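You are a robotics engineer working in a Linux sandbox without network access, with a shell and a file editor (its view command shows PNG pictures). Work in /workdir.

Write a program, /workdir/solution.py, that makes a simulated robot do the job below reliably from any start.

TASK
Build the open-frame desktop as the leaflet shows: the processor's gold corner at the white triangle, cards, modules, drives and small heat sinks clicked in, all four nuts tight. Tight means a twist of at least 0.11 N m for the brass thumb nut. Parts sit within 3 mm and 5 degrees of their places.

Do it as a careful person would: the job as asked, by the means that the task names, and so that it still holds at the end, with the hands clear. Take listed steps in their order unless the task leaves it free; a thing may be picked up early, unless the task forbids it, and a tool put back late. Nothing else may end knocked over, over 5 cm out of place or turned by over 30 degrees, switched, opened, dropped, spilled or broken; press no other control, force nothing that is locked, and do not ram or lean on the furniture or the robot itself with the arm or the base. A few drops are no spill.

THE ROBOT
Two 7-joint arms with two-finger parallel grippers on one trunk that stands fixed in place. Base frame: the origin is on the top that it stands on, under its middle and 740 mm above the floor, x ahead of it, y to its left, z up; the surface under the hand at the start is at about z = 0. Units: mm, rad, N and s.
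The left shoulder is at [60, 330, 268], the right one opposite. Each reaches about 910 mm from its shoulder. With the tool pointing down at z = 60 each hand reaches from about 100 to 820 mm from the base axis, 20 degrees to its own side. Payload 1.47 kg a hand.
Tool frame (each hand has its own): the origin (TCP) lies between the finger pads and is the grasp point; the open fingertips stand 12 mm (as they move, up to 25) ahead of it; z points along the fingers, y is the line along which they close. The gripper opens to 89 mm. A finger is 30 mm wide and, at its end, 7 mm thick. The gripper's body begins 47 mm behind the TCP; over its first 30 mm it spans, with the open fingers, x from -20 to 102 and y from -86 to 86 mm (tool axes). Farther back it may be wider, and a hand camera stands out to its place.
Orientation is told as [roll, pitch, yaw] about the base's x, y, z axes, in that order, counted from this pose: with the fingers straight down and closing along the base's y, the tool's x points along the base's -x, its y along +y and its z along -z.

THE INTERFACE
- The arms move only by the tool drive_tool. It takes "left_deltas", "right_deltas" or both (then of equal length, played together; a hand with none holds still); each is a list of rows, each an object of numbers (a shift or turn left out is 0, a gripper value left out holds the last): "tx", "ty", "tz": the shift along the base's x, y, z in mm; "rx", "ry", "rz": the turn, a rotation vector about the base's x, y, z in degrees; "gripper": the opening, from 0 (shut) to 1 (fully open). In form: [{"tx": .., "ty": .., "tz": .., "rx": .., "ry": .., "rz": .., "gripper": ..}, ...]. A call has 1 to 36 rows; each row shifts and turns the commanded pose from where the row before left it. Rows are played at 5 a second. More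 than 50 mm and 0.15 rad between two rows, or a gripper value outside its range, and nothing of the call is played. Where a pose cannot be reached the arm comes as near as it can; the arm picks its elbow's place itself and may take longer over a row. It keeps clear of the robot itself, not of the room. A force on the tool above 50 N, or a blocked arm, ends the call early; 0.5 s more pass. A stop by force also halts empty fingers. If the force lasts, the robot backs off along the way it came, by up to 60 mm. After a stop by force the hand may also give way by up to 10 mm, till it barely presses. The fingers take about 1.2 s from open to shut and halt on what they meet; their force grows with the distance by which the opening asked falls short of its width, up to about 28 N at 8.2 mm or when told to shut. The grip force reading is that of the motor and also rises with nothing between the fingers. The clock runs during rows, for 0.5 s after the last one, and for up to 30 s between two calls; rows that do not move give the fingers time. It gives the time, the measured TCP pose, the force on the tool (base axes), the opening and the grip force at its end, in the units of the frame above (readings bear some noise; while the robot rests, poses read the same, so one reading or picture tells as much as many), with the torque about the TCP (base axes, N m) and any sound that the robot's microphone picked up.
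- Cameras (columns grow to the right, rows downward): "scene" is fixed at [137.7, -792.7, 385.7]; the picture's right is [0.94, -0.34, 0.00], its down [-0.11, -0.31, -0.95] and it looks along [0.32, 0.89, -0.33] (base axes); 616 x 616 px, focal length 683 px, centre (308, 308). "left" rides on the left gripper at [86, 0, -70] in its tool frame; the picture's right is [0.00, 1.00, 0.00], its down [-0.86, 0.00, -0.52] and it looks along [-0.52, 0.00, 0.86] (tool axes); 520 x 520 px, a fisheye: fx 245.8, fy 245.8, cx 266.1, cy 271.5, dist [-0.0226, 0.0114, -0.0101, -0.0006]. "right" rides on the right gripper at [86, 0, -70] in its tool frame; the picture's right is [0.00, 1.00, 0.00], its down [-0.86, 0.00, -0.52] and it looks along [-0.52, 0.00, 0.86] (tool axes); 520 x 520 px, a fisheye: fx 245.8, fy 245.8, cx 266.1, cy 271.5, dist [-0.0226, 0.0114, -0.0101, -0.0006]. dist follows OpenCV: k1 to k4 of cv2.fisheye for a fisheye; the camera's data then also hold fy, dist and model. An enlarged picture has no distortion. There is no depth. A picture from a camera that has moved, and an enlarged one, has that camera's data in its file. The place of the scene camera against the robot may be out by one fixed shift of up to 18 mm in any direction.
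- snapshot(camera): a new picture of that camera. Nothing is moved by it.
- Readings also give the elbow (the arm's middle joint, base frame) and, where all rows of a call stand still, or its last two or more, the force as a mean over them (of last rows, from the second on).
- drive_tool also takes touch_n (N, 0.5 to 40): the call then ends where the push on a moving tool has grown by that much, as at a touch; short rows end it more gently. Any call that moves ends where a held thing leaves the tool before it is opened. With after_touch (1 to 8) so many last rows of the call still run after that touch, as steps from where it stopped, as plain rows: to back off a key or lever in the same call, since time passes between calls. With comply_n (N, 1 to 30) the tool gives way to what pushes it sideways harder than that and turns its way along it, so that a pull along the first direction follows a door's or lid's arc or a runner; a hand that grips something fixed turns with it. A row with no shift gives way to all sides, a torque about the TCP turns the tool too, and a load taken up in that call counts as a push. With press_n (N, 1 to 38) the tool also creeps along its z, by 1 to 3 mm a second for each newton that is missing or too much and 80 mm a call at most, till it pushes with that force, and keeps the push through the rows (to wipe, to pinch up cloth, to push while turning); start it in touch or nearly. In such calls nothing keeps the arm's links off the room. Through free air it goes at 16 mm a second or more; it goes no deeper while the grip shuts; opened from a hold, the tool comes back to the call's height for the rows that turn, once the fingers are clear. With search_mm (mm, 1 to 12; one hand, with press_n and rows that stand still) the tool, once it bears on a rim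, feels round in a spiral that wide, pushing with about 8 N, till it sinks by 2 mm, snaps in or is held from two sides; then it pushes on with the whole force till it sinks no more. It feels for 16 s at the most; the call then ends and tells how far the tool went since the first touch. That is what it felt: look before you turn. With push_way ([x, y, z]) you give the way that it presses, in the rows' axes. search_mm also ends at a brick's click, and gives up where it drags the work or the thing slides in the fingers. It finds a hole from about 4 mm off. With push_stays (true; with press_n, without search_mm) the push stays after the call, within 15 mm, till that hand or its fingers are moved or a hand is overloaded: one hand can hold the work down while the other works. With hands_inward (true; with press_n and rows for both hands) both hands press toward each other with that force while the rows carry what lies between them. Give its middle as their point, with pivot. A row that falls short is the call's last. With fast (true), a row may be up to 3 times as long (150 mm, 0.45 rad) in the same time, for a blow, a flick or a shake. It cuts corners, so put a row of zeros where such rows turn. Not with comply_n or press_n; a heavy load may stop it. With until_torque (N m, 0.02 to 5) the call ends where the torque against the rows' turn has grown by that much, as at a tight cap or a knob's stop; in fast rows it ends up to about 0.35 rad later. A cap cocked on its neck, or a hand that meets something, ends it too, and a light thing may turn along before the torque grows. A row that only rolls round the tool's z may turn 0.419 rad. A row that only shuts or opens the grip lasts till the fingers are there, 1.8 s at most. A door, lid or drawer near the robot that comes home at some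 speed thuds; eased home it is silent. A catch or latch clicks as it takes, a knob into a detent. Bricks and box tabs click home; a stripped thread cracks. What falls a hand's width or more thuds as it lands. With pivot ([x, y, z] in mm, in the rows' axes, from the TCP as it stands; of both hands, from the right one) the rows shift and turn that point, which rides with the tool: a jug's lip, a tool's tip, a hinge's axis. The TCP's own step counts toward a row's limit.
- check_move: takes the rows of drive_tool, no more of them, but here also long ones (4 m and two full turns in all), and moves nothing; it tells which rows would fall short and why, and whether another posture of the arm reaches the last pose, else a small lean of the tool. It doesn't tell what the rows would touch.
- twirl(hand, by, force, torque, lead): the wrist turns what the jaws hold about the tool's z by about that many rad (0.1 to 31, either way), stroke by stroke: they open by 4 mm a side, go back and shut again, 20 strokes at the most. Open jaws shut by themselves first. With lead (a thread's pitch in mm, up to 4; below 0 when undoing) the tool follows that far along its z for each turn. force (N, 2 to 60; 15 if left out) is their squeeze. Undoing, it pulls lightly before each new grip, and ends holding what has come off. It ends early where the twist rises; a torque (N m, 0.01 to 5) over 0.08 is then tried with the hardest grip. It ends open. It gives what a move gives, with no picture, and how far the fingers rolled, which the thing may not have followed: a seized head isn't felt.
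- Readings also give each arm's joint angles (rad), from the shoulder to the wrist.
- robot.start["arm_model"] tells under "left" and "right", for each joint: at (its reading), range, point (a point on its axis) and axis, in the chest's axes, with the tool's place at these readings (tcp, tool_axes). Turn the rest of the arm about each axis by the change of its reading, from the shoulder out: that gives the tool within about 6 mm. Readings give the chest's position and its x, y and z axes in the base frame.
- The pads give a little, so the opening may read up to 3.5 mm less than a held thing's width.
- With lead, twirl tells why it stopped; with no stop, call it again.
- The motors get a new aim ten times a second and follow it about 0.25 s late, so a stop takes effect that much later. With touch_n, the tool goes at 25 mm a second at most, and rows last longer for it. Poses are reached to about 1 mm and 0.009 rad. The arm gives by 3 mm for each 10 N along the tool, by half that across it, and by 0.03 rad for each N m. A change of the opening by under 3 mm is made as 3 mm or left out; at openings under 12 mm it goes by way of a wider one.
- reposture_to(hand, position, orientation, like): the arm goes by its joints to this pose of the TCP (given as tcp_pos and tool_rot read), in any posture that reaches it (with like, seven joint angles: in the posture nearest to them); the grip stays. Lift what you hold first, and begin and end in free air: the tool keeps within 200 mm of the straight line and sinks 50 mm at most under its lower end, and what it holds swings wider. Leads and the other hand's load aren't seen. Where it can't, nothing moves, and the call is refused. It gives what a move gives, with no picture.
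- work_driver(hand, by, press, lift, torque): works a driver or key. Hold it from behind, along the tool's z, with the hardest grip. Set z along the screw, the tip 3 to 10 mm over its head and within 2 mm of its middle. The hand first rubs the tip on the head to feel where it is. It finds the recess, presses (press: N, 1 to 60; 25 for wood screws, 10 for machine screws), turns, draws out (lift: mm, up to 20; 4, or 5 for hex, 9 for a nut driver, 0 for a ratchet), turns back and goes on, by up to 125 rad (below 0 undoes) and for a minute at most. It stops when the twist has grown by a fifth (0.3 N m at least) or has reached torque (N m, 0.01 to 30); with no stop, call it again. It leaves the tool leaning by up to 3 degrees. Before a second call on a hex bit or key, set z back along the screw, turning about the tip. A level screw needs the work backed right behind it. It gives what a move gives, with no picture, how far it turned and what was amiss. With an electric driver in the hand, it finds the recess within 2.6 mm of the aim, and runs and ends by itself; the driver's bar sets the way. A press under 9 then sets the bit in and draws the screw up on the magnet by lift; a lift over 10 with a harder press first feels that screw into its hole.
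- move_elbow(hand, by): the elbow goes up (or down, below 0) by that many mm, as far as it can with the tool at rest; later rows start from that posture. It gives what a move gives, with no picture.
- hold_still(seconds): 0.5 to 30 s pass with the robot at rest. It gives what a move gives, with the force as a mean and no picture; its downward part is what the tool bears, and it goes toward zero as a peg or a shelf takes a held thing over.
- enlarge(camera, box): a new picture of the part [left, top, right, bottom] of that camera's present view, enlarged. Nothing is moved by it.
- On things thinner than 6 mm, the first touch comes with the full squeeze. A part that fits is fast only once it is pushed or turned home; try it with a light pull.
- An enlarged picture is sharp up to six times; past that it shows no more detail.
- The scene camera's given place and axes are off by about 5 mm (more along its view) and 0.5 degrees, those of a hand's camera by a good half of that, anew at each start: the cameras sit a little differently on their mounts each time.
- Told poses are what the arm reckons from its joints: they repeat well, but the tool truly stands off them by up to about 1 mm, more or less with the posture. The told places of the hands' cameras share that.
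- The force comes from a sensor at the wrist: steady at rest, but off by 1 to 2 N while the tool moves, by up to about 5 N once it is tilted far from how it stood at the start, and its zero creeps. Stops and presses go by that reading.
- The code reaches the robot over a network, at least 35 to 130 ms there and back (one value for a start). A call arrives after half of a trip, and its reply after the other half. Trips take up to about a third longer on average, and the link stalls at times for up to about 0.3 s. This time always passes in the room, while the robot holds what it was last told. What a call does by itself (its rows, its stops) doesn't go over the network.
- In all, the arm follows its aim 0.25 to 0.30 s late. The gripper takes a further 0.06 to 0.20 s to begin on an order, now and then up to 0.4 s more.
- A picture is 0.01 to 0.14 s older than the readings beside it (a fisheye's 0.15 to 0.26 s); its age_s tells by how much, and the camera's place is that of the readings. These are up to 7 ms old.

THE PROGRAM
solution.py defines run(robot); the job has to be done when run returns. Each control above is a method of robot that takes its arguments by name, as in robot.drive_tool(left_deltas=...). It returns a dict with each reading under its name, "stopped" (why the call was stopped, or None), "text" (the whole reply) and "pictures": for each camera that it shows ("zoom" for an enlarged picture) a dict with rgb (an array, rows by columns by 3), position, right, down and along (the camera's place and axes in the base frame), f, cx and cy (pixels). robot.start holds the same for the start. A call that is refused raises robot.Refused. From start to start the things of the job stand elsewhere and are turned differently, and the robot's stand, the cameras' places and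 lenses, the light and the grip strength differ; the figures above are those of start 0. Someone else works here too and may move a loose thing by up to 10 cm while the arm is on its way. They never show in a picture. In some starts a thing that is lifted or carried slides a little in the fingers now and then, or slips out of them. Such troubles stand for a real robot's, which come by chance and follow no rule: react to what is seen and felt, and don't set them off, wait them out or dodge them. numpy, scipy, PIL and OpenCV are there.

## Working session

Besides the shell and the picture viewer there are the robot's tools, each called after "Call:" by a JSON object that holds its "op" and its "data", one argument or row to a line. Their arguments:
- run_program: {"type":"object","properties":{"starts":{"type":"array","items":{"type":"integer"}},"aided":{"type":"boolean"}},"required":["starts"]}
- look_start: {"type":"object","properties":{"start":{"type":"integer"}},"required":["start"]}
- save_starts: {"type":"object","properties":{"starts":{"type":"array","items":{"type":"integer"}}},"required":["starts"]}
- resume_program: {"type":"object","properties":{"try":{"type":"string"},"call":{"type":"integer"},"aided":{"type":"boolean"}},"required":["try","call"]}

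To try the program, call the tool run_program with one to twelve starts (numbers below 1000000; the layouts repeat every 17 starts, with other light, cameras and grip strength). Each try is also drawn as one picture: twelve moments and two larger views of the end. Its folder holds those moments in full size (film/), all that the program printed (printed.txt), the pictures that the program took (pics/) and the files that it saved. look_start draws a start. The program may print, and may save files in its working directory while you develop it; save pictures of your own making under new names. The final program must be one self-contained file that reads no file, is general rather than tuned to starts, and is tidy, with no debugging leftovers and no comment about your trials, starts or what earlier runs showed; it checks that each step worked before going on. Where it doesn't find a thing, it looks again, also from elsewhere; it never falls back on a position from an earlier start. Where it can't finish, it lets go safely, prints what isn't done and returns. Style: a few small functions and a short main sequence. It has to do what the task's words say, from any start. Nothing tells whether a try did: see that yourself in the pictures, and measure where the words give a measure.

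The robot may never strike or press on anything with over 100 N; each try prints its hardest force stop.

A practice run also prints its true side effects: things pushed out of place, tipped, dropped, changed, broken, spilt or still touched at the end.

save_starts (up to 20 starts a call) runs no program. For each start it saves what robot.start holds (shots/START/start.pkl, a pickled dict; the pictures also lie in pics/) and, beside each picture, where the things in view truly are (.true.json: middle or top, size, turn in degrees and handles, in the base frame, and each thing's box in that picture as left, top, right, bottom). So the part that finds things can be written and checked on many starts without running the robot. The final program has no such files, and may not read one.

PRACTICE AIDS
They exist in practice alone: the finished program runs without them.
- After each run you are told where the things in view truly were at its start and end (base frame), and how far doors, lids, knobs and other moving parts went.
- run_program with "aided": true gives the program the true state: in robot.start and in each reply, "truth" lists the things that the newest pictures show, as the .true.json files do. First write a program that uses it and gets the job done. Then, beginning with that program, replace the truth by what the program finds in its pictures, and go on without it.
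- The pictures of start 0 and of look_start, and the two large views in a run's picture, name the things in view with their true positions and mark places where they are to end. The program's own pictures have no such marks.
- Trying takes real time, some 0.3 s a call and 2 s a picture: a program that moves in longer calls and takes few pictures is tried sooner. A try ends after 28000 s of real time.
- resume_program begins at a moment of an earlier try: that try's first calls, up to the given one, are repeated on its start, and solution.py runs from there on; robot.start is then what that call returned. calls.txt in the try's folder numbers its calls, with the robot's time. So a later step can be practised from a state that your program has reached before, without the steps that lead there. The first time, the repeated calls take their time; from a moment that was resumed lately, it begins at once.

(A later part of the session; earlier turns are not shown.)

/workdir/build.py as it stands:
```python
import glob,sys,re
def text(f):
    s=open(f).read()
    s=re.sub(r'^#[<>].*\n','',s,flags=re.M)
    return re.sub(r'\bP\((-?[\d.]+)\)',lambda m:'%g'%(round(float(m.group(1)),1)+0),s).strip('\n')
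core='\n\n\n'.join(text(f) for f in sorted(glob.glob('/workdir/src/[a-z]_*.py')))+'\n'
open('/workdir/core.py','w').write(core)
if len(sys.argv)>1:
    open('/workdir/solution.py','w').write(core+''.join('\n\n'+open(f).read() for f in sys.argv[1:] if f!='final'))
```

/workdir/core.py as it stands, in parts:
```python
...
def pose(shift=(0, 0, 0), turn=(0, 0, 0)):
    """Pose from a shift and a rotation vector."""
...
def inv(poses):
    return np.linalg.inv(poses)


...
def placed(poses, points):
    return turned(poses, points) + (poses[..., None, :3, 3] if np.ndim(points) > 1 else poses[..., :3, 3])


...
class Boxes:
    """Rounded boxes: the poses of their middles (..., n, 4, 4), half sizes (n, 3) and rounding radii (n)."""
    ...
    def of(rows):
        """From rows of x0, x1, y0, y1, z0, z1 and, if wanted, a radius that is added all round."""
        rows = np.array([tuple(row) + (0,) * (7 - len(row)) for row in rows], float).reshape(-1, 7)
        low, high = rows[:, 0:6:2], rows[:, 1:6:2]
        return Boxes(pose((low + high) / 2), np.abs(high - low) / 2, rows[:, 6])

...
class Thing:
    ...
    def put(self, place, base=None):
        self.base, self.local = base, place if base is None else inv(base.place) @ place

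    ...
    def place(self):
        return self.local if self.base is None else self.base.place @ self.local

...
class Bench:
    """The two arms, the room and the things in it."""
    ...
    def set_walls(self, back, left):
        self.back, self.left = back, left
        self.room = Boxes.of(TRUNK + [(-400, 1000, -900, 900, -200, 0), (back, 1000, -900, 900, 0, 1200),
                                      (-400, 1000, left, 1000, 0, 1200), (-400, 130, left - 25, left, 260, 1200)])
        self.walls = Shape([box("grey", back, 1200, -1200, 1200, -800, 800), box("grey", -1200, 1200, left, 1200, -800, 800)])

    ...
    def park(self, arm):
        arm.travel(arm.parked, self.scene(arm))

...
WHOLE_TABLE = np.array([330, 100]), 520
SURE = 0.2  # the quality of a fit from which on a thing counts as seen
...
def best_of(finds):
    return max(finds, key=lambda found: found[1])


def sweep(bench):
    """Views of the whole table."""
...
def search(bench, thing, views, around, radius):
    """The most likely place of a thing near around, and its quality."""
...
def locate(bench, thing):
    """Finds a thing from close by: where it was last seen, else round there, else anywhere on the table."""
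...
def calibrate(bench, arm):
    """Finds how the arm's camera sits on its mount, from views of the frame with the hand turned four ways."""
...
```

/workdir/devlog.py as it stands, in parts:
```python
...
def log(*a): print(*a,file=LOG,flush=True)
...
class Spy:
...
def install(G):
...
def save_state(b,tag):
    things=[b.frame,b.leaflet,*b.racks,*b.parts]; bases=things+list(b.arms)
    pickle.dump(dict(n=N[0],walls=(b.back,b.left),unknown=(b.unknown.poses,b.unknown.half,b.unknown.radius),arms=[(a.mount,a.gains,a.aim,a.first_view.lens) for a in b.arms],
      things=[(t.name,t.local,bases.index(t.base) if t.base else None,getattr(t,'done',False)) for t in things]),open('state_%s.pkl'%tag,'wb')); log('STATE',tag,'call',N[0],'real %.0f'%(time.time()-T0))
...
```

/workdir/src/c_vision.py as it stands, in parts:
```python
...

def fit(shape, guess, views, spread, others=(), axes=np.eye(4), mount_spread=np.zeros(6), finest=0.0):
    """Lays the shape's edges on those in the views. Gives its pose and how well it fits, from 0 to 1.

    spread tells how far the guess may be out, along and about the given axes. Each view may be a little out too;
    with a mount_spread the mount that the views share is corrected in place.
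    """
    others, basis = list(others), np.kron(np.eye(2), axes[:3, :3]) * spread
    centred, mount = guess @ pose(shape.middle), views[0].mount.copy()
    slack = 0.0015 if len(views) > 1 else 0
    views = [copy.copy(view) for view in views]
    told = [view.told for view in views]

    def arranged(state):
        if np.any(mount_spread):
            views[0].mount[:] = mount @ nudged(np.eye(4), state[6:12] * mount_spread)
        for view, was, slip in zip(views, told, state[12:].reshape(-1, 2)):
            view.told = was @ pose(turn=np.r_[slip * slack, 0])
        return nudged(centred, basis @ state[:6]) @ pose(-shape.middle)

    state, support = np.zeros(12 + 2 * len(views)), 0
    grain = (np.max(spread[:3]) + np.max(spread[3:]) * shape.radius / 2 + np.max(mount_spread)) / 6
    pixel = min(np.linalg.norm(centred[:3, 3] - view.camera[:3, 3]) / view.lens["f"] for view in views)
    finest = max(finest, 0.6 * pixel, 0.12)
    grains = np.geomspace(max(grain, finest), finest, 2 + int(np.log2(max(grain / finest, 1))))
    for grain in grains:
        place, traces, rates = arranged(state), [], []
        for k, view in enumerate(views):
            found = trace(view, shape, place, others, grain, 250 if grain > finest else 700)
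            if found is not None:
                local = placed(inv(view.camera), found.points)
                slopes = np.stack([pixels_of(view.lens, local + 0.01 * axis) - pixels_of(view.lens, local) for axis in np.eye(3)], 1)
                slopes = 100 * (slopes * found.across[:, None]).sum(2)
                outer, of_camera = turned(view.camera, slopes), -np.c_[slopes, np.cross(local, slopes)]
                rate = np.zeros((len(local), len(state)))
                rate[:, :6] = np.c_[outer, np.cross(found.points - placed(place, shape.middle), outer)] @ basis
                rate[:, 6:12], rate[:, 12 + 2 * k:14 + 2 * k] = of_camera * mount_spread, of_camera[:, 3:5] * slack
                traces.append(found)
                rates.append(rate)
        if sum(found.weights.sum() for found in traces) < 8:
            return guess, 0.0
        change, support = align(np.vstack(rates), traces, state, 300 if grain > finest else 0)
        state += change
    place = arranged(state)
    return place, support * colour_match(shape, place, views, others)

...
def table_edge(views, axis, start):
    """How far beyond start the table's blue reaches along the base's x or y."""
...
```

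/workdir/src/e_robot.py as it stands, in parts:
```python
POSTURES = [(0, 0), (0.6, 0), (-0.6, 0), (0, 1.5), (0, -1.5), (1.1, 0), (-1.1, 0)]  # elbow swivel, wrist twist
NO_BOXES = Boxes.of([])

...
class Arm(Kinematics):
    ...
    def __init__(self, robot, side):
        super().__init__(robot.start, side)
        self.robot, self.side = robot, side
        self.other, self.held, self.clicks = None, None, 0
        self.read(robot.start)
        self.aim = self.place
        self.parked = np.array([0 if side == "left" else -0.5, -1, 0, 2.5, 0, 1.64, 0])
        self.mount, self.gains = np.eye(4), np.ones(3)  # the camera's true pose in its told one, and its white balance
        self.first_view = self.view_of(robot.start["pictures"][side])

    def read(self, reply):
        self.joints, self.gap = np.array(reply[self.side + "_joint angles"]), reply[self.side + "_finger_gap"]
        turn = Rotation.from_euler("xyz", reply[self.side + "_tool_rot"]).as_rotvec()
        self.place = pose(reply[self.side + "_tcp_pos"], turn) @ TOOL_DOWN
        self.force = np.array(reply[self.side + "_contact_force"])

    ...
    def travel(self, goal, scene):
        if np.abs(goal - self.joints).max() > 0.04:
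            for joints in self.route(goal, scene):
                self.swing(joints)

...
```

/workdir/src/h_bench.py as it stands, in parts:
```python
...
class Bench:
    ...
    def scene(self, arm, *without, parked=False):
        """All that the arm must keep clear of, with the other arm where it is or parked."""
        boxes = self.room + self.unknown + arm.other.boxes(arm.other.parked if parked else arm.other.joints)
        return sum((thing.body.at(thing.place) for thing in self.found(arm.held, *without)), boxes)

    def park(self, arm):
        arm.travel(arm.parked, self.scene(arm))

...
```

```bash
cd /workdir && export OMP_NUM_THREADS=1 OPENBLAS_NUM_THREADS=1 && cat > ed.py <<'E'
def sub(f,a,b,n=1):
    f='/workdir/src/'+f if not f.endswith('.py') or f[1]=='_' else f
    s=open(f).read(); assert s.count(a)>=1,(f,a); open(f,'w').write(s.replace(a,b) if n==0 else s.replace(a,b,n))
def between(f,a,b,new):
    f='/workdir/src/'+f
    s=open(f).read(); i=s.index(a); j=len(s) if b is None else s.index(b,i+1); open(f,'w').write(s[:i]+new+s[j:])
E
python3 - <<'E'
from ed import *
sub('e_robot.py','        self.parked = np.array([0 if side == "left" else -0.5, -1, 0, 2.5, 0, 1.64, 0])\n','')
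sub('e_robot.py','NO_BOXES = Boxes.of([])','PARKED = np.array([0, -0.8, 0, 1.7, 0, 1.65, 0])\nNO_BOXES = Boxes.of([])')
sub('h_bench.py','arm.other.parked if parked','PARKED if parked')
sub('h_bench.py','arm.travel(arm.parked,','arm.travel(PARKED,')
sub('c_vision.py','mount_spread=np.zeros(6), finest=0.0):','mount_spread=np.zeros(6), finest=0.0, stretch=0.0):')
sub('c_vision.py','''    spread tells how far the guess may be out, along and about the given axes. Each view may be a little out too;
    with a mount_spread the mount that the views share is corrected in place.''','''    spread tells how far the guess may be out, along and about the given axes, and stretch how far its size may be, as a share.
    Each view may be a little out too; with a mount_spread the mount that the views share is corrected in place.''')
sub('c_vision.py','''    told = [view.told for view in views]
''','''    told = [view.told for view in views]
    zooms = [stretch * placed(inv(view.camera), centred[:3, 3]) for view in views]
''')
sub('c_vision.py','''        for view, was, slip in zip(views, told, state[12:].reshape(-1, 2)):
            view.told = was @ pose(turn=np.r_[slip * slack, 0])''','''        for view, was, zoom, slip in zip(views, told, zooms, state[12:].reshape(-1, 3)):
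            view.told = was @ mount @ pose(slip[2] * zoom, np.r_[slip[:2] * slack, 0]) @ inv(mount)''')
sub('c_vision.py','np.zeros(12 + 2 * len(views))','np.zeros(12 + 3 * len(views))')
sub('c_vision.py','''                rate[:, 6:12], rate[:, 12 + 2 * k:14 + 2 * k] = of_camera * mount_spread, of_camera[:, 3:5] * slack
''','''                rate[:, 6:12] = of_camera * mount_spread
                rate[:, 12 + 3 * k:15 + 3 * k] = np.c_[of_camera[:, 3:5] * slack, of_camera[:, :3] @ zooms[k]]
''')
E
grep -n "mount" src/c_vision.py
```

```text
33:    def __init__(self, picture, mount=None, gains=np.ones(3), riders=()):
34:        self.rgb, self.mount, self.riders = picture["rgb"], np.eye(4) if mount is None else mount, list(riders)
54:        return self.told @ self.mount
170:def fit(shape, guess, views, spread, others=(), axes=np.eye(4), mount_spread=np.zeros(6), finest=0.0, stretch=0.0):
174:    Each view may be a little out too; with a mount_spread the mount that the views share is corrected in place.
177:    centred, mount = guess @ pose(shape.middle), views[0].mount.copy()
184:        if np.any(mount_spread):
185:            views[0].mount[:] = mount @ nudged(np.eye(4), state[6:12] * mount_spread)
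187:            view.told = was @ mount @ pose(slip[2] * zoom, np.r_[slip[:2] * slack, 0]) @ inv(mount)
191:    grain = (np.max(spread[:3]) + np.max(spread[3:]) * shape.radius / 2 + np.max(mount_spread)) / 6
206:                rate[:, 6:12] = of_camera * mount_spread
```

```bash
cd /workdir && export OMP_NUM_THREADS=1 OPENBLAS_NUM_THREADS=1 && python3 - <<'E'
from ed import *
sub('c_vision.py','was @ mount @ pose(slip[2] * zoom, np.r_[slip[:2] * slack, 0]) @ inv(mount)','was @ pose(slip[2] * zoom, np.r_[slip[:2] * slack, 0])')
E
cat >> devlog.py <<'E'
def pack(v): return dict(jpg=cv2.imencode('.png',v.rgb)[1],lens=v.lens,told=v.told,mount=v.mount.copy(),gains=v.gains,riders=[(s.solids,p) for s,p in v.riders])
def save_views(views,name): pickle.dump([pack(v) for v in views],open(name,'wb'))
E
cat > exp.py <<'E'
import sys; sys.path.insert(0,'/workdir')
import devlog
from devlog import log, r
def run(robot):
    devlog.install(globals()); robot=devlog.Spy(robot)
    bench=Bench(robot)
    views = [arm.first_view for arm in bench.arms]
    bench.frame.put(search(bench, bench.frame, views, np.array([330, 130]), 200)[0])
    for arm in bench.arms:
        if calibrate(bench, arm) < SURE:
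            locate(bench, bench.frame)
            calibrate(bench, arm)
    leaflet = search(bench, bench.leaflet, views, np.array([620, 100]), 200)
    bench.leaflet.put(leaflet[0])
    bench.unknown = bench.unknown[[0, 2]]
    views = sweep(bench); log('SWEEP',len(views))
    bench.leaflet.put(best_of([leaflet, search(bench, bench.leaflet, views, bench.leaflet.middle, 120)])[0])
    bench.set_walls(table_edge(views, 0, bench.leaflet.place[0, 3] + 120), table_edge(views, 1, bench.left - 40) + 6)
    devlog.save_views(views,'views.pkl'); devlog.save_state(bench,'survey')
    for rack in bench.racks:
        rack.put(search(bench, rack, views, *WHOLE_TABLE)[0])
        views += locate(bench, rack)
    devlog.save_views(views,'views.pkl'); devlog.save_state(bench,'survey'); log('walls',bench.back,bench.left)
    for a in bench.arms: bench.park(a)
E
python3 build.py exp.py
```

```text
(no output)
```

Call:
{"op": "run_program", "data": {
  "starts": [17,18,19,20,21,22,23,24,25],
  "aided": true
}}

```text
start 17: the program ran to its end; ended at 142 s after 89 calls; force stops 0; side effects: none; picture: runs/016_start17/film.png
truly, at the start (base frame, mm): computer frame middle [381.0, 117.0, 40.0], turned -89.0 degrees; processor middle [445.0, -188.0, 20.0], turned -96.0 degrees; processor cooler middle [129.0, 39.0, 13.0], turned -136.0 degrees; cooler fan middle [125.0, -197.0, 8.0], turned -49.0 degrees; network card middle [368.0, 556.0, 11.0], turned 95.0 degrees; graphics card middle [344.0, 457.0, 44.0], turned -90.0 degrees; memory stick middle [345.0, 409.0, 26.0], turned -90.0 degrees; memory stick middle [345.0, 365.0, 26.0], turned -90.0 degrees; teal disk drive middle [516.0, -328.0, 61.0], turned -96.0 degrees; orange disk drive middle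 [471.0, -323.0, 61.0], turned -96.0 degrees; purple disk drive middle [427.0, -319.0, 61.0], turned -96.0 degrees; power module middle [561.0, -247.0, 11.0], turned -26.0 degrees; flash module middle [519.0, -206.0, 30.0], turned -96.0 degrees; coin cell middle [522.0, -161.0, 18.0], turned -96.0 degrees; chipset heat sink middle [302.0, -256.0, 7.0], turned -180.0 degrees; regulator heat sink middle [346.0, -323.0, 8.0], turned -111.0 degrees
truly, at the end (base frame, mm): computer frame middle [381.0, 117.0, 40.0], turned -89.0 degrees; processor middle [445.0, -188.0, 20.0], turned -96.0 degrees; processor cooler middle [129.0, 39.0, 13.0], turned -136.0 degrees; cooler fan middle [125.0, -197.0, 8.0], turned -49.0 degrees; network card middle [368.0, 556.0, 11.0], turned 95.0 degrees; graphics card middle [344.0, 457.0, 44.0], turned -90.0 degrees; memory stick middle [345.0, 409.0, 26.0], turned -90.0 degrees; memory stick middle [345.0, 365.0, 26.0], turned -90.0 degrees; teal disk drive middle [516.0, -328.0, 61.0], turned -96.0 degrees; orange disk drive middle [471.0, -323.0, 61.0], turned -96.0 degrees; purple disk drive middle [427.0, -319.0, 61.0], turned -96.0 degrees; power module middle [561.0, -247.0, 11.0], turned -26.0 degrees; flash module middle [519.0, -206.0, 30.0], turned -96.0 degrees; coin cell middle [522.0, -161.0, 18.0], turned -96.0 degrees; chipset heat sink middle [302.0, -256.0, 7.0], turned -180.0 degrees; regulator heat sink middle [346.0, -323.0, 8.0], turned -111.0 degrees

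start 18: the program ran to its end; ended at 146 s after 90 calls; force stops 0; side effects: none; picture: runs/016_start18/film.png
truly, at the start (base frame, mm): computer frame middle [379.0, 247.0, 40.0], turned -90.0 degrees; processor middle [441.0, -79.0, 20.0], turned -87.0 degrees; processor cooler middle [247.0, -5.0, 13.0], turned 91.0 degrees; cooler fan middle [91.0, -208.0, 8.0], turned 38.0 degrees; network card middle [381.0, 667.0, 8.0], turned 173.0 degrees; graphics card middle [477.0, 550.0, 8.0], turned 98.0 degrees; memory stick middle [345.0, 509.0, 26.0], turned -90.0 degrees; memory stick middle [345.0, 465.0, 26.0], turned -90.0 degrees; teal disk drive middle [534.0, -206.0, 61.0], turned -87.0 degrees; orange disk drive middle [489.0, -209.0, 61.0], turned -87.0 degrees; purple disk drive middle [444.0, -211.0, 61.0], turned -87.0 degrees; power module middle [515.0, -130.0, 29.0], turned -87.0 degrees; flash module middle [517.0, -85.0, 30.0], turned -87.0 degrees; coin cell middle [513.0, -40.0, 18.0], turned -87.0 degrees; chipset heat sink middle [285.0, -138.0, 7.0], turned -155.0 degrees; regulator heat sink middle [234.0, -248.0, 8.0], turned 177.0 degrees
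truly, at the end (base frame, mm): computer frame middle [379.0, 247.0, 40.0], turned -90.0 degrees; processor middle [441.0, -79.0, 20.0], turned -87.0 degrees; processor cooler middle [247.0, -5.0, 13.0], turned 91.0 degrees; cooler fan middle [91.0, -208.0, 8.0], turned 38.0 degrees; network card middle [381.0, 667.0, 8.0], turned 173.0 degrees; graphics card middle [477.0, 550.0, 8.0], turned 98.0 degrees; memory stick middle [345.0, 509.0, 26.0], turned -90.0 degrees; memory stick middle [345.0, 465.0, 26.0], turned -90.0 degrees; teal disk drive middle [534.0, -206.0, 61.0], turned -87.0 degrees; orange disk drive middle [489.0, -209.0, 61.0], turned -87.0 degrees; purple disk drive middle [444.0, -211.0, 61.0], turned -87.0 degrees; power module middle [515.0, -130.0, 29.0], turned -87.0 degrees; flash module middle [517.0, -85.0, 30.0], turned -87.0 degrees; coin cell middle [513.0, -40.0, 18.0], turned -87.0 degrees; chipset heat sink middle [285.0, -138.0, 7.0], turned -155.0 degrees; regulator heat sink middle [234.0, -248.0, 8.0], turned 177.0 degrees

start 19: the program ran to its end; ended at 146 s after 91 calls; force stops 0; side effects: none; picture: runs/016_start19/film.png
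truly, at the start (base frame, mm): computer frame middle [375.0, 140.0, 40.0], turned -90.0 degrees; processor middle [449.0, -175.0, 20.0], turned -84.0 degrees; processor cooler middle [323.0, -92.0, 13.0], turned 160.0 degrees; cooler fan middle [309.0, -223.0, 8.0], turned -89.0 degrees; network card middle [256.0, 507.0, 44.0], turned -101.0 degrees; graphics card middle [352.0, 459.0, 11.0], turned 16.0 degrees; memory stick middle [224.0, 417.0, 26.0], turned -101.0 degrees; memory stick middle [216.0, 373.0, 26.0], turned -101.0 degrees; teal disk drive middle [548.0, -297.0, 61.0], turned -84.0 degrees; orange disk drive middle [503.0, -302.0, 61.0], turned -84.0 degrees; purple disk drive middle [459.0, -307.0, 61.0], turned -84.0 degrees; power module middle [525.0, -222.0, 29.0], turned -84.0 degrees; flash module middle [525.0, -177.0, 30.0], turned -84.0 degrees; coin cell middle [519.0, -132.0, 18.0], turned -84.0 degrees; chipset heat sink middle [117.0, -242.0, 7.0], turned -120.0 degrees; regulator heat sink middle [367.0, -346.0, 8.0], turned 148.0 degrees
truly, at the end (base frame, mm): computer frame middle [375.0, 140.0, 40.0], turned -90.0 degrees; processor middle [449.0, -175.0, 20.0], turned -84.0 degrees; processor cooler middle [323.0, -92.0, 13.0], turned 160.0 degrees; cooler fan middle [309.0, -223.0, 8.0], turned -89.0 degrees; network card middle [256.0, 507.0, 44.0], turned -101.0 degrees; graphics card middle [352.0, 459.0, 11.0], turned 16.0 degrees; memory stick middle [224.0, 417.0, 26.0], turned -101.0 degrees; memory stick middle [216.0, 373.0, 26.0], turned -101.0 degrees; teal disk drive middle [548.0, -297.0, 61.0], turned -84.0 degrees; orange disk drive middle [503.0, -302.0, 61.0], turned -84.0 degrees; purple disk drive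 middle [459.0, -307.0, 61.0], turned -84.0 degrees; power module middle [525.0, -222.0, 29.0], turned -84.0 degrees; flash module middle [525.0, -177.0, 30.0], turned -84.0 degrees; coin cell middle [519.0, -132.0, 18.0], turned -84.0 degrees; chipset heat sink middle [117.0, -242.0, 7.0], turned -120.0 degrees; regulator heat sink middle [367.0, -346.0, 8.0], turned 148.0 degrees

start 20: the program ran to its end; ended at 147 s after 92 calls; force stops 0; side effects: none; picture: runs/016_start20/film.png
truly, at the start (base frame, mm): computer frame middle [380.0, 85.0, 40.0], turned -89.0 degrees; processor middle [448.0, -238.0, 20.0], turned -78.0 degrees; processor cooler middle [298.0, -209.0, 13.0], turned 8.0 degrees; cooler fan middle [112.0, 38.0, 8.0], turned -106.0 degrees; network card middle [440.0, 491.0, 12.0], turned 1.0 degrees; graphics card middle [344.0, 407.0, 44.0], turned -90.0 degrees; memory stick middle [345.0, 359.0, 26.0], turned -90.0 degrees; memory stick middle [345.0, 315.0, 26.0], turned -90.0 degrees; teal disk drive middle [557.0, -351.0, 61.0], turned -78.0 degrees; orange disk drive middle [513.0, -360.0, 61.0], turned -78.0 degrees; purple disk drive middle [469.0, -369.0, 61.0], turned -78.0 degrees; power module middle [527.0, -278.0, 29.0], turned -78.0 degrees; flash module middle [523.0, -233.0, 30.0], turned -78.0 degrees; coin cell middle [513.0, -189.0, 18.0], turned -78.0 degrees; chipset heat sink middle [178.0, -300.0, 7.0], turned -160.0 degrees; regulator heat sink middle [349.0, -314.0, 8.0], turned -82.0 degrees
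truly, at the end (base frame, mm): computer frame middle [380.0, 85.0, 40.0], turned -89.0 degrees; processor middle [448.0, -238.0, 20.0], turned -78.0 degrees; processor cooler middle [298.0, -209.0, 13.0], turned 8.0 degrees; cooler fan middle [112.0, 38.0, 8.0], turned -106.0 degrees; network card middle [440.0, 491.0, 12.0], turned 1.0 degrees; graphics card middle [344.0, 407.0, 44.0], turned -90.0 degrees; memory stick middle [345.0, 359.0, 26.0], turned -90.0 degrees; memory stick middle [345.0, 315.0, 26.0], turned -90.0 degrees; teal disk drive middle [557.0, -351.0, 61.0], turned -78.0 degrees; orange disk drive middle [513.0, -360.0, 61.0], turned -78.0 degrees; purple disk drive middle [469.0, -369.0, 61.0], turned -78.0 degrees; power module middle [527.0, -278.0, 29.0], turned -78.0 degrees; flash module middle [523.0, -233.0, 30.0], turned -78.0 degrees; coin cell middle [513.0, -189.0, 18.0], turned -78.0 degrees; chipset heat sink middle [178.0, -300.0, 7.0], turned -160.0 degrees; regulator heat sink middle [349.0, -314.0, 8.0], turned -82.0 degrees

start 21: the program ran to its end; ended at 145 s after 93 calls; force stops 0; side effects: none; picture: runs/016_start21/film.png
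truly, at the start (base frame, mm): computer frame middle [386.0, 118.0, 40.0], turned -91.0 degrees; processor middle [417.0, -183.0, 20.0], turned -94.0 degrees; processor cooler middle [136.0, 41.0, 13.0], turned -175.0 degrees; cooler fan middle [172.0, -99.0, 8.0], turned 141.0 degrees; network card middle [299.0, 528.0, 8.0], turned -73.0 degrees; graphics card middle [515.0, 454.0, 8.0], turned -86.0 degrees; memory stick middle [339.0, 385.0, 26.0], turned -87.0 degrees; memory stick middle [341.0, 341.0, 26.0], turned -87.0 degrees; teal disk drive middle [492.0, -321.0, 61.0], turned -94.0 degrees; orange disk drive middle [447.0, -317.0, 61.0], turned -94.0 degrees; purple disk drive middle [402.0, -314.0, 61.0], turned -94.0 degrees; power module middle [483.0, -243.0, 29.0], turned -94.0 degrees; flash module middle [491.0, -199.0, 30.0], turned -94.0 degrees; coin cell middle [494.0, -154.0, 18.0], turned -94.0 degrees; chipset heat sink middle [143.0, -206.0, 7.0], turned -128.0 degrees; regulator heat sink middle [217.0, -319.0, 11.0], turned -101.0 degrees
truly, at the end (base frame, mm): computer frame middle [386.0, 118.0, 40.0], turned -91.0 degrees; processor middle [417.0, -183.0, 20.0], turned -94.0 degrees; processor cooler middle [136.0, 41.0, 13.0], turned -175.0 degrees; cooler fan middle [172.0, -99.0, 8.0], turned 141.0 degrees; network card middle [299.0, 528.0, 8.0], turned -73.0 degrees; graphics card middle [515.0, 454.0, 8.0], turned -86.0 degrees; memory stick middle [339.0, 385.0, 26.0], turned -87.0 degrees; memory stick middle [341.0, 341.0, 26.0], turned -87.0 degrees; teal disk drive middle [492.0, -321.0, 61.0], turned -94.0 degrees; orange disk drive middle [447.0, -317.0, 61.0], turned -94.0 degrees; purple disk drive middle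 [402.0, -314.0, 61.0], turned -94.0 degrees; power module middle [483.0, -243.0, 29.0], turned -94.0 degrees; flash module middle [491.0, -199.0, 30.0], turned -94.0 degrees; coin cell middle [494.0, -154.0, 18.0], turned -94.0 degrees; chipset heat sink middle [143.0, -206.0, 7.0], turned -128.0 degrees; regulator heat sink middle [217.0, -319.0, 11.0], turned -101.0 degrees

start 22: the program ran to its end; ended at 142 s after 90 calls; force stops 0; side effects: none; picture: runs/016_start22/film.png
truly, at the start (base frame, mm): computer frame middle [296.0, 230.0, 40.0], turned -87.0 degrees; processor middle [447.0, -81.0, 20.0], turned -87.0 degrees; processor cooler middle [336.0, -149.0, 13.0], turned -86.0 degrees; cooler fan middle [133.0, -199.0, 8.0], turned 121.0 degrees; network card middle [470.0, 629.0, 44.0], turned -90.0 degrees; graphics card middle [454.0, 582.0, 44.0], turned -91.0 degrees; memory stick middle [455.0, 535.0, 26.0], turned -90.0 degrees; memory stick middle [455.0, 491.0, 26.0], turned -90.0 degrees; teal disk drive middle [540.0, -208.0, 61.0], turned -87.0 degrees; orange disk drive middle [495.0, -210.0, 61.0], turned -87.0 degrees; purple disk drive middle [450.0, -213.0, 61.0], turned -87.0 degrees; power module middle [576.0, -150.0, 10.0], turned 43.0 degrees; flash module middle [522.0, -87.0, 30.0], turned -87.0 degrees; coin cell middle [519.0, -42.0, 18.0], turned -87.0 degrees; chipset heat sink middle [249.0, -253.0, 7.0], turned 57.0 degrees; regulator heat sink middle [369.0, -252.0, 8.0], turned -147.0 degrees
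truly, at the end (base frame, mm): computer frame middle [296.0, 230.0, 40.0], turned -87.0 degrees; processor middle [447.0, -81.0, 20.0], turned -87.0 degrees; processor cooler middle [336.0, -149.0, 13.0], turned -86.0 degrees; cooler fan middle [133.0, -199.0, 8.0], turned 121.0 degrees; network card middle [470.0, 629.0, 44.0], turned -90.0 degrees; graphics card middle [454.0, 582.0, 44.0], turned -91.0 degrees; memory stick middle [455.0, 535.0, 26.0], turned -90.0 degrees; memory stick middle [455.0, 491.0, 26.0], turned -90.0 degrees; teal disk drive middle [540.0, -208.0, 61.0], turned -87.0 degrees; orange disk drive middle [495.0, -210.0, 61.0], turned -87.0 degrees; purple disk drive middle [450.0, -213.0, 61.0], turned -87.0 degrees; power module middle [576.0, -150.0, 10.0], turned 43.0 degrees; flash module middle [522.0, -87.0, 30.0], turned -87.0 degrees; coin cell middle [519.0, -42.0, 18.0], turned -87.0 degrees; chipset heat sink middle [249.0, -253.0, 7.0], turned 57.0 degrees; regulator heat sink middle [369.0, -252.0, 8.0], turned -147.0 degrees

start 23: the program ran to its end; ended at 140 s after 89 calls; force stops 0; side effects: none; picture: runs/016_start23/film.png
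truly, at the start (base frame, mm): computer frame middle [366.0, 136.0, 40.0], turned -89.0 degrees; processor middle [448.0, -165.0, 20.0], turned -97.0 degrees; processor cooler middle [268.0, -330.0, 13.0], turned -59.0 degrees; cooler fan middle [331.0, -161.0, 8.0], turned 46.0 degrees; network card middle [353.0, 559.0, 11.0], turned 98.0 degrees; graphics card middle [388.0, 491.0, 27.0], turned 134.0 degrees; memory stick middle [345.0, 409.0, 26.0], turned -90.0 degrees; memory stick middle [345.0, 365.0, 26.0], turned -90.0 degrees; teal disk drive middle [518.0, -306.0, 61.0], turned -97.0 degrees; orange disk drive middle [473.0, -300.0, 61.0], turned -97.0 degrees; purple disk drive middle [428.0, -295.0, 61.0], turned -97.0 degrees; power module middle [512.0, -227.0, 29.0], turned -97.0 degrees; flash module middle [522.0, -183.0, 30.0], turned -97.0 degrees; chipset heat sink middle [146.0, -203.0, 7.0], turned -136.0 degrees; regulator heat sink middle [342.0, -321.0, 8.0], turned 102.0 degrees; brass thumb nut middle [288.0, -87.0, 6.0], turned -153.0 degrees
truly, at the end (base frame, mm): computer frame middle [366.0, 136.0, 40.0], turned -89.0 degrees; processor middle [448.0, -165.0, 20.0], turned -97.0 degrees; processor cooler middle [268.0, -330.0, 13.0], turned -59.0 degrees; cooler fan middle [331.0, -161.0, 8.0], turned 46.0 degrees; network card middle [353.0, 559.0, 11.0], turned 98.0 degrees; graphics card middle [388.0, 491.0, 27.0], turned 134.0 degrees; memory stick middle [345.0, 409.0, 26.0], turned -90.0 degrees; memory stick middle [345.0, 365.0, 26.0], turned -90.0 degrees; teal disk drive middle [518.0, -306.0, 61.0], turned -97.0 degrees; orange disk drive middle [473.0, -300.0, 61.0], turned -97.0 degrees; purple disk drive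 middle [428.0, -295.0, 61.0], turned -97.0 degrees; power module middle [512.0, -227.0, 29.0], turned -97.0 degrees; flash module middle [522.0, -183.0, 30.0], turned -97.0 degrees; chipset heat sink middle [146.0, -203.0, 7.0], turned -136.0 degrees; regulator heat sink middle [342.0, -321.0, 8.0], turned 102.0 degrees; brass thumb nut middle [288.0, -87.0, 6.0], turned -153.0 degrees

start 24: the program ran to its end; ended at 145 s after 89 calls; force stops 0; side effects: none; picture: runs/016_start24/film.png
truly, at the start (base frame, mm): computer frame middle [328.0, 122.0, 40.0], turned -87.0 degrees; processor middle [365.0, -185.0, 20.0], turned -82.0 degrees; processor cooler middle [268.0, -265.0, 13.0], turned -93.0 degrees; cooler fan middle [48.0, -107.0, 8.0], turned 56.0 degrees; network card middle [267.0, 553.0, 12.0], turned 70.0 degrees; graphics card middle [406.0, 443.0, 11.0], turned -25.0 degrees; memory stick middle [295.0, 409.0, 26.0], turned -90.0 degrees; memory stick middle [295.0, 365.0, 26.0], turned -90.0 degrees; teal disk drive middle [467.0, -304.0, 61.0], turned -82.0 degrees; orange disk drive middle [423.0, -310.0, 61.0], turned -82.0 degrees; purple disk drive middle [378.0, -316.0, 61.0], turned -82.0 degrees; power module middle [549.0, -180.0, 7.0], turned 15.0 degrees; flash module middle [441.0, -184.0, 30.0], turned -82.0 degrees; coin cell middle [433.0, -140.0, 18.0], turned -82.0 degrees; chipset heat sink middle [122.0, -262.0, 7.0], turned -95.0 degrees; regulator heat sink middle [240.0, -344.0, 8.0], turned 104.0 degrees
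truly, at the end (base frame, mm): computer frame middle [328.0, 122.0, 40.0], turned -87.0 degrees; processor middle [365.0, -185.0, 20.0], turned -82.0 degrees; processor cooler middle [268.0, -265.0, 13.0], turned -93.0 degrees; cooler fan middle [48.0, -107.0, 8.0], turned 56.0 degrees; network card middle [267.0, 553.0, 12.0], turned 70.0 degrees; graphics card middle [406.0, 443.0, 11.0], turned -25.0 degrees; memory stick middle [295.0, 409.0, 26.0], turned -90.0 degrees; memory stick middle [295.0, 365.0, 26.0], turned -90.0 degrees; teal disk drive middle [467.0, -304.0, 61.0], turned -82.0 degrees; orange disk drive middle [423.0, -310.0, 61.0], turned -82.0 degrees; purple disk drive middle [378.0, -316.0, 61.0], turned -82.0 degrees; power module middle [549.0, -180.0, 7.0], turned 15.0 degrees; flash module middle [441.0, -184.0, 30.0], turned -82.0 degrees; coin cell middle [433.0, -140.0, 18.0], turned -82.0 degrees; chipset heat sink middle [122.0, -262.0, 7.0], turned -95.0 degrees; regulator heat sink middle [240.0, -344.0, 8.0], turned 104.0 degrees

start 25: the program ran to its end; ended at 146 s after 90 calls; force stops 0; side effects: none; picture: runs/016_start25/film.png
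truly, at the start (base frame, mm): computer frame middle [376.0, 218.0, 40.0], turned -93.0 degrees; processor middle [505.0, -57.0, 20.0], turned -101.0 degrees; processor cooler middle [128.0, -163.0, 13.0], turned -44.0 degrees; cooler fan middle [136.0, 76.0, 8.0], turned 162.0 degrees; network card middle [138.0, 582.0, 13.0], turned 118.0 degrees; graphics card middle [239.0, 561.0, 44.0], turned -62.0 degrees; memory stick middle [263.0, 520.0, 26.0], turned -62.0 degrees; memory stick middle [284.0, 481.0, 26.0], turned -62.0 degrees; teal disk drive middle [563.0, -203.0, 61.0], turned -101.0 degrees; orange disk drive middle [519.0, -195.0, 61.0], turned -101.0 degrees; purple disk drive middle [474.0, -186.0, 61.0], turned -101.0 degrees; power module middle [563.0, -125.0, 29.0], turned -101.0 degrees; flash module middle [577.0, -82.0, 30.0], turned -101.0 degrees; coin cell middle [584.0, -37.0, 18.0], turned -101.0 degrees; chipset heat sink middle [397.0, -201.0, 7.0], turned 23.0 degrees; regulator heat sink middle [268.0, -181.0, 8.0], turned 108.0 degrees
truly, at the end (base frame, mm): computer frame middle [376.0, 218.0, 40.0], turned -93.0 degrees; processor middle [505.0, -57.0, 20.0], turned -101.0 degrees; processor cooler middle [128.0, -163.0, 13.0], turned -44.0 degrees; cooler fan middle [136.0, 76.0, 8.0], turned 162.0 degrees; network card middle [138.0, 582.0, 13.0], turned 118.0 degrees; graphics card middle [239.0, 561.0, 44.0], turned -62.0 degrees; memory stick middle [263.0, 520.0, 26.0], turned -62.0 degrees; memory stick middle [284.0, 481.0, 26.0], turned -62.0 degrees; teal disk drive middle [563.0, -203.0, 61.0], turned -101.0 degrees; orange disk drive middle [519.0, -195.0, 61.0], turned -101.0 degrees; purple disk drive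 middle [474.0, -186.0, 61.0], turned -101.0 degrees; power module middle [563.0, -125.0, 29.0], turned -101.0 degrees; flash module middle [577.0, -82.0, 30.0], turned -101.0 degrees; coin cell middle [584.0, -37.0, 18.0], turned -101.0 degrees; chipset heat sink middle [397.0, -201.0, 7.0], turned 23.0 degrees; regulator heat sink middle [268.0, -181.0, 8.0], turned 108.0 degrees
```

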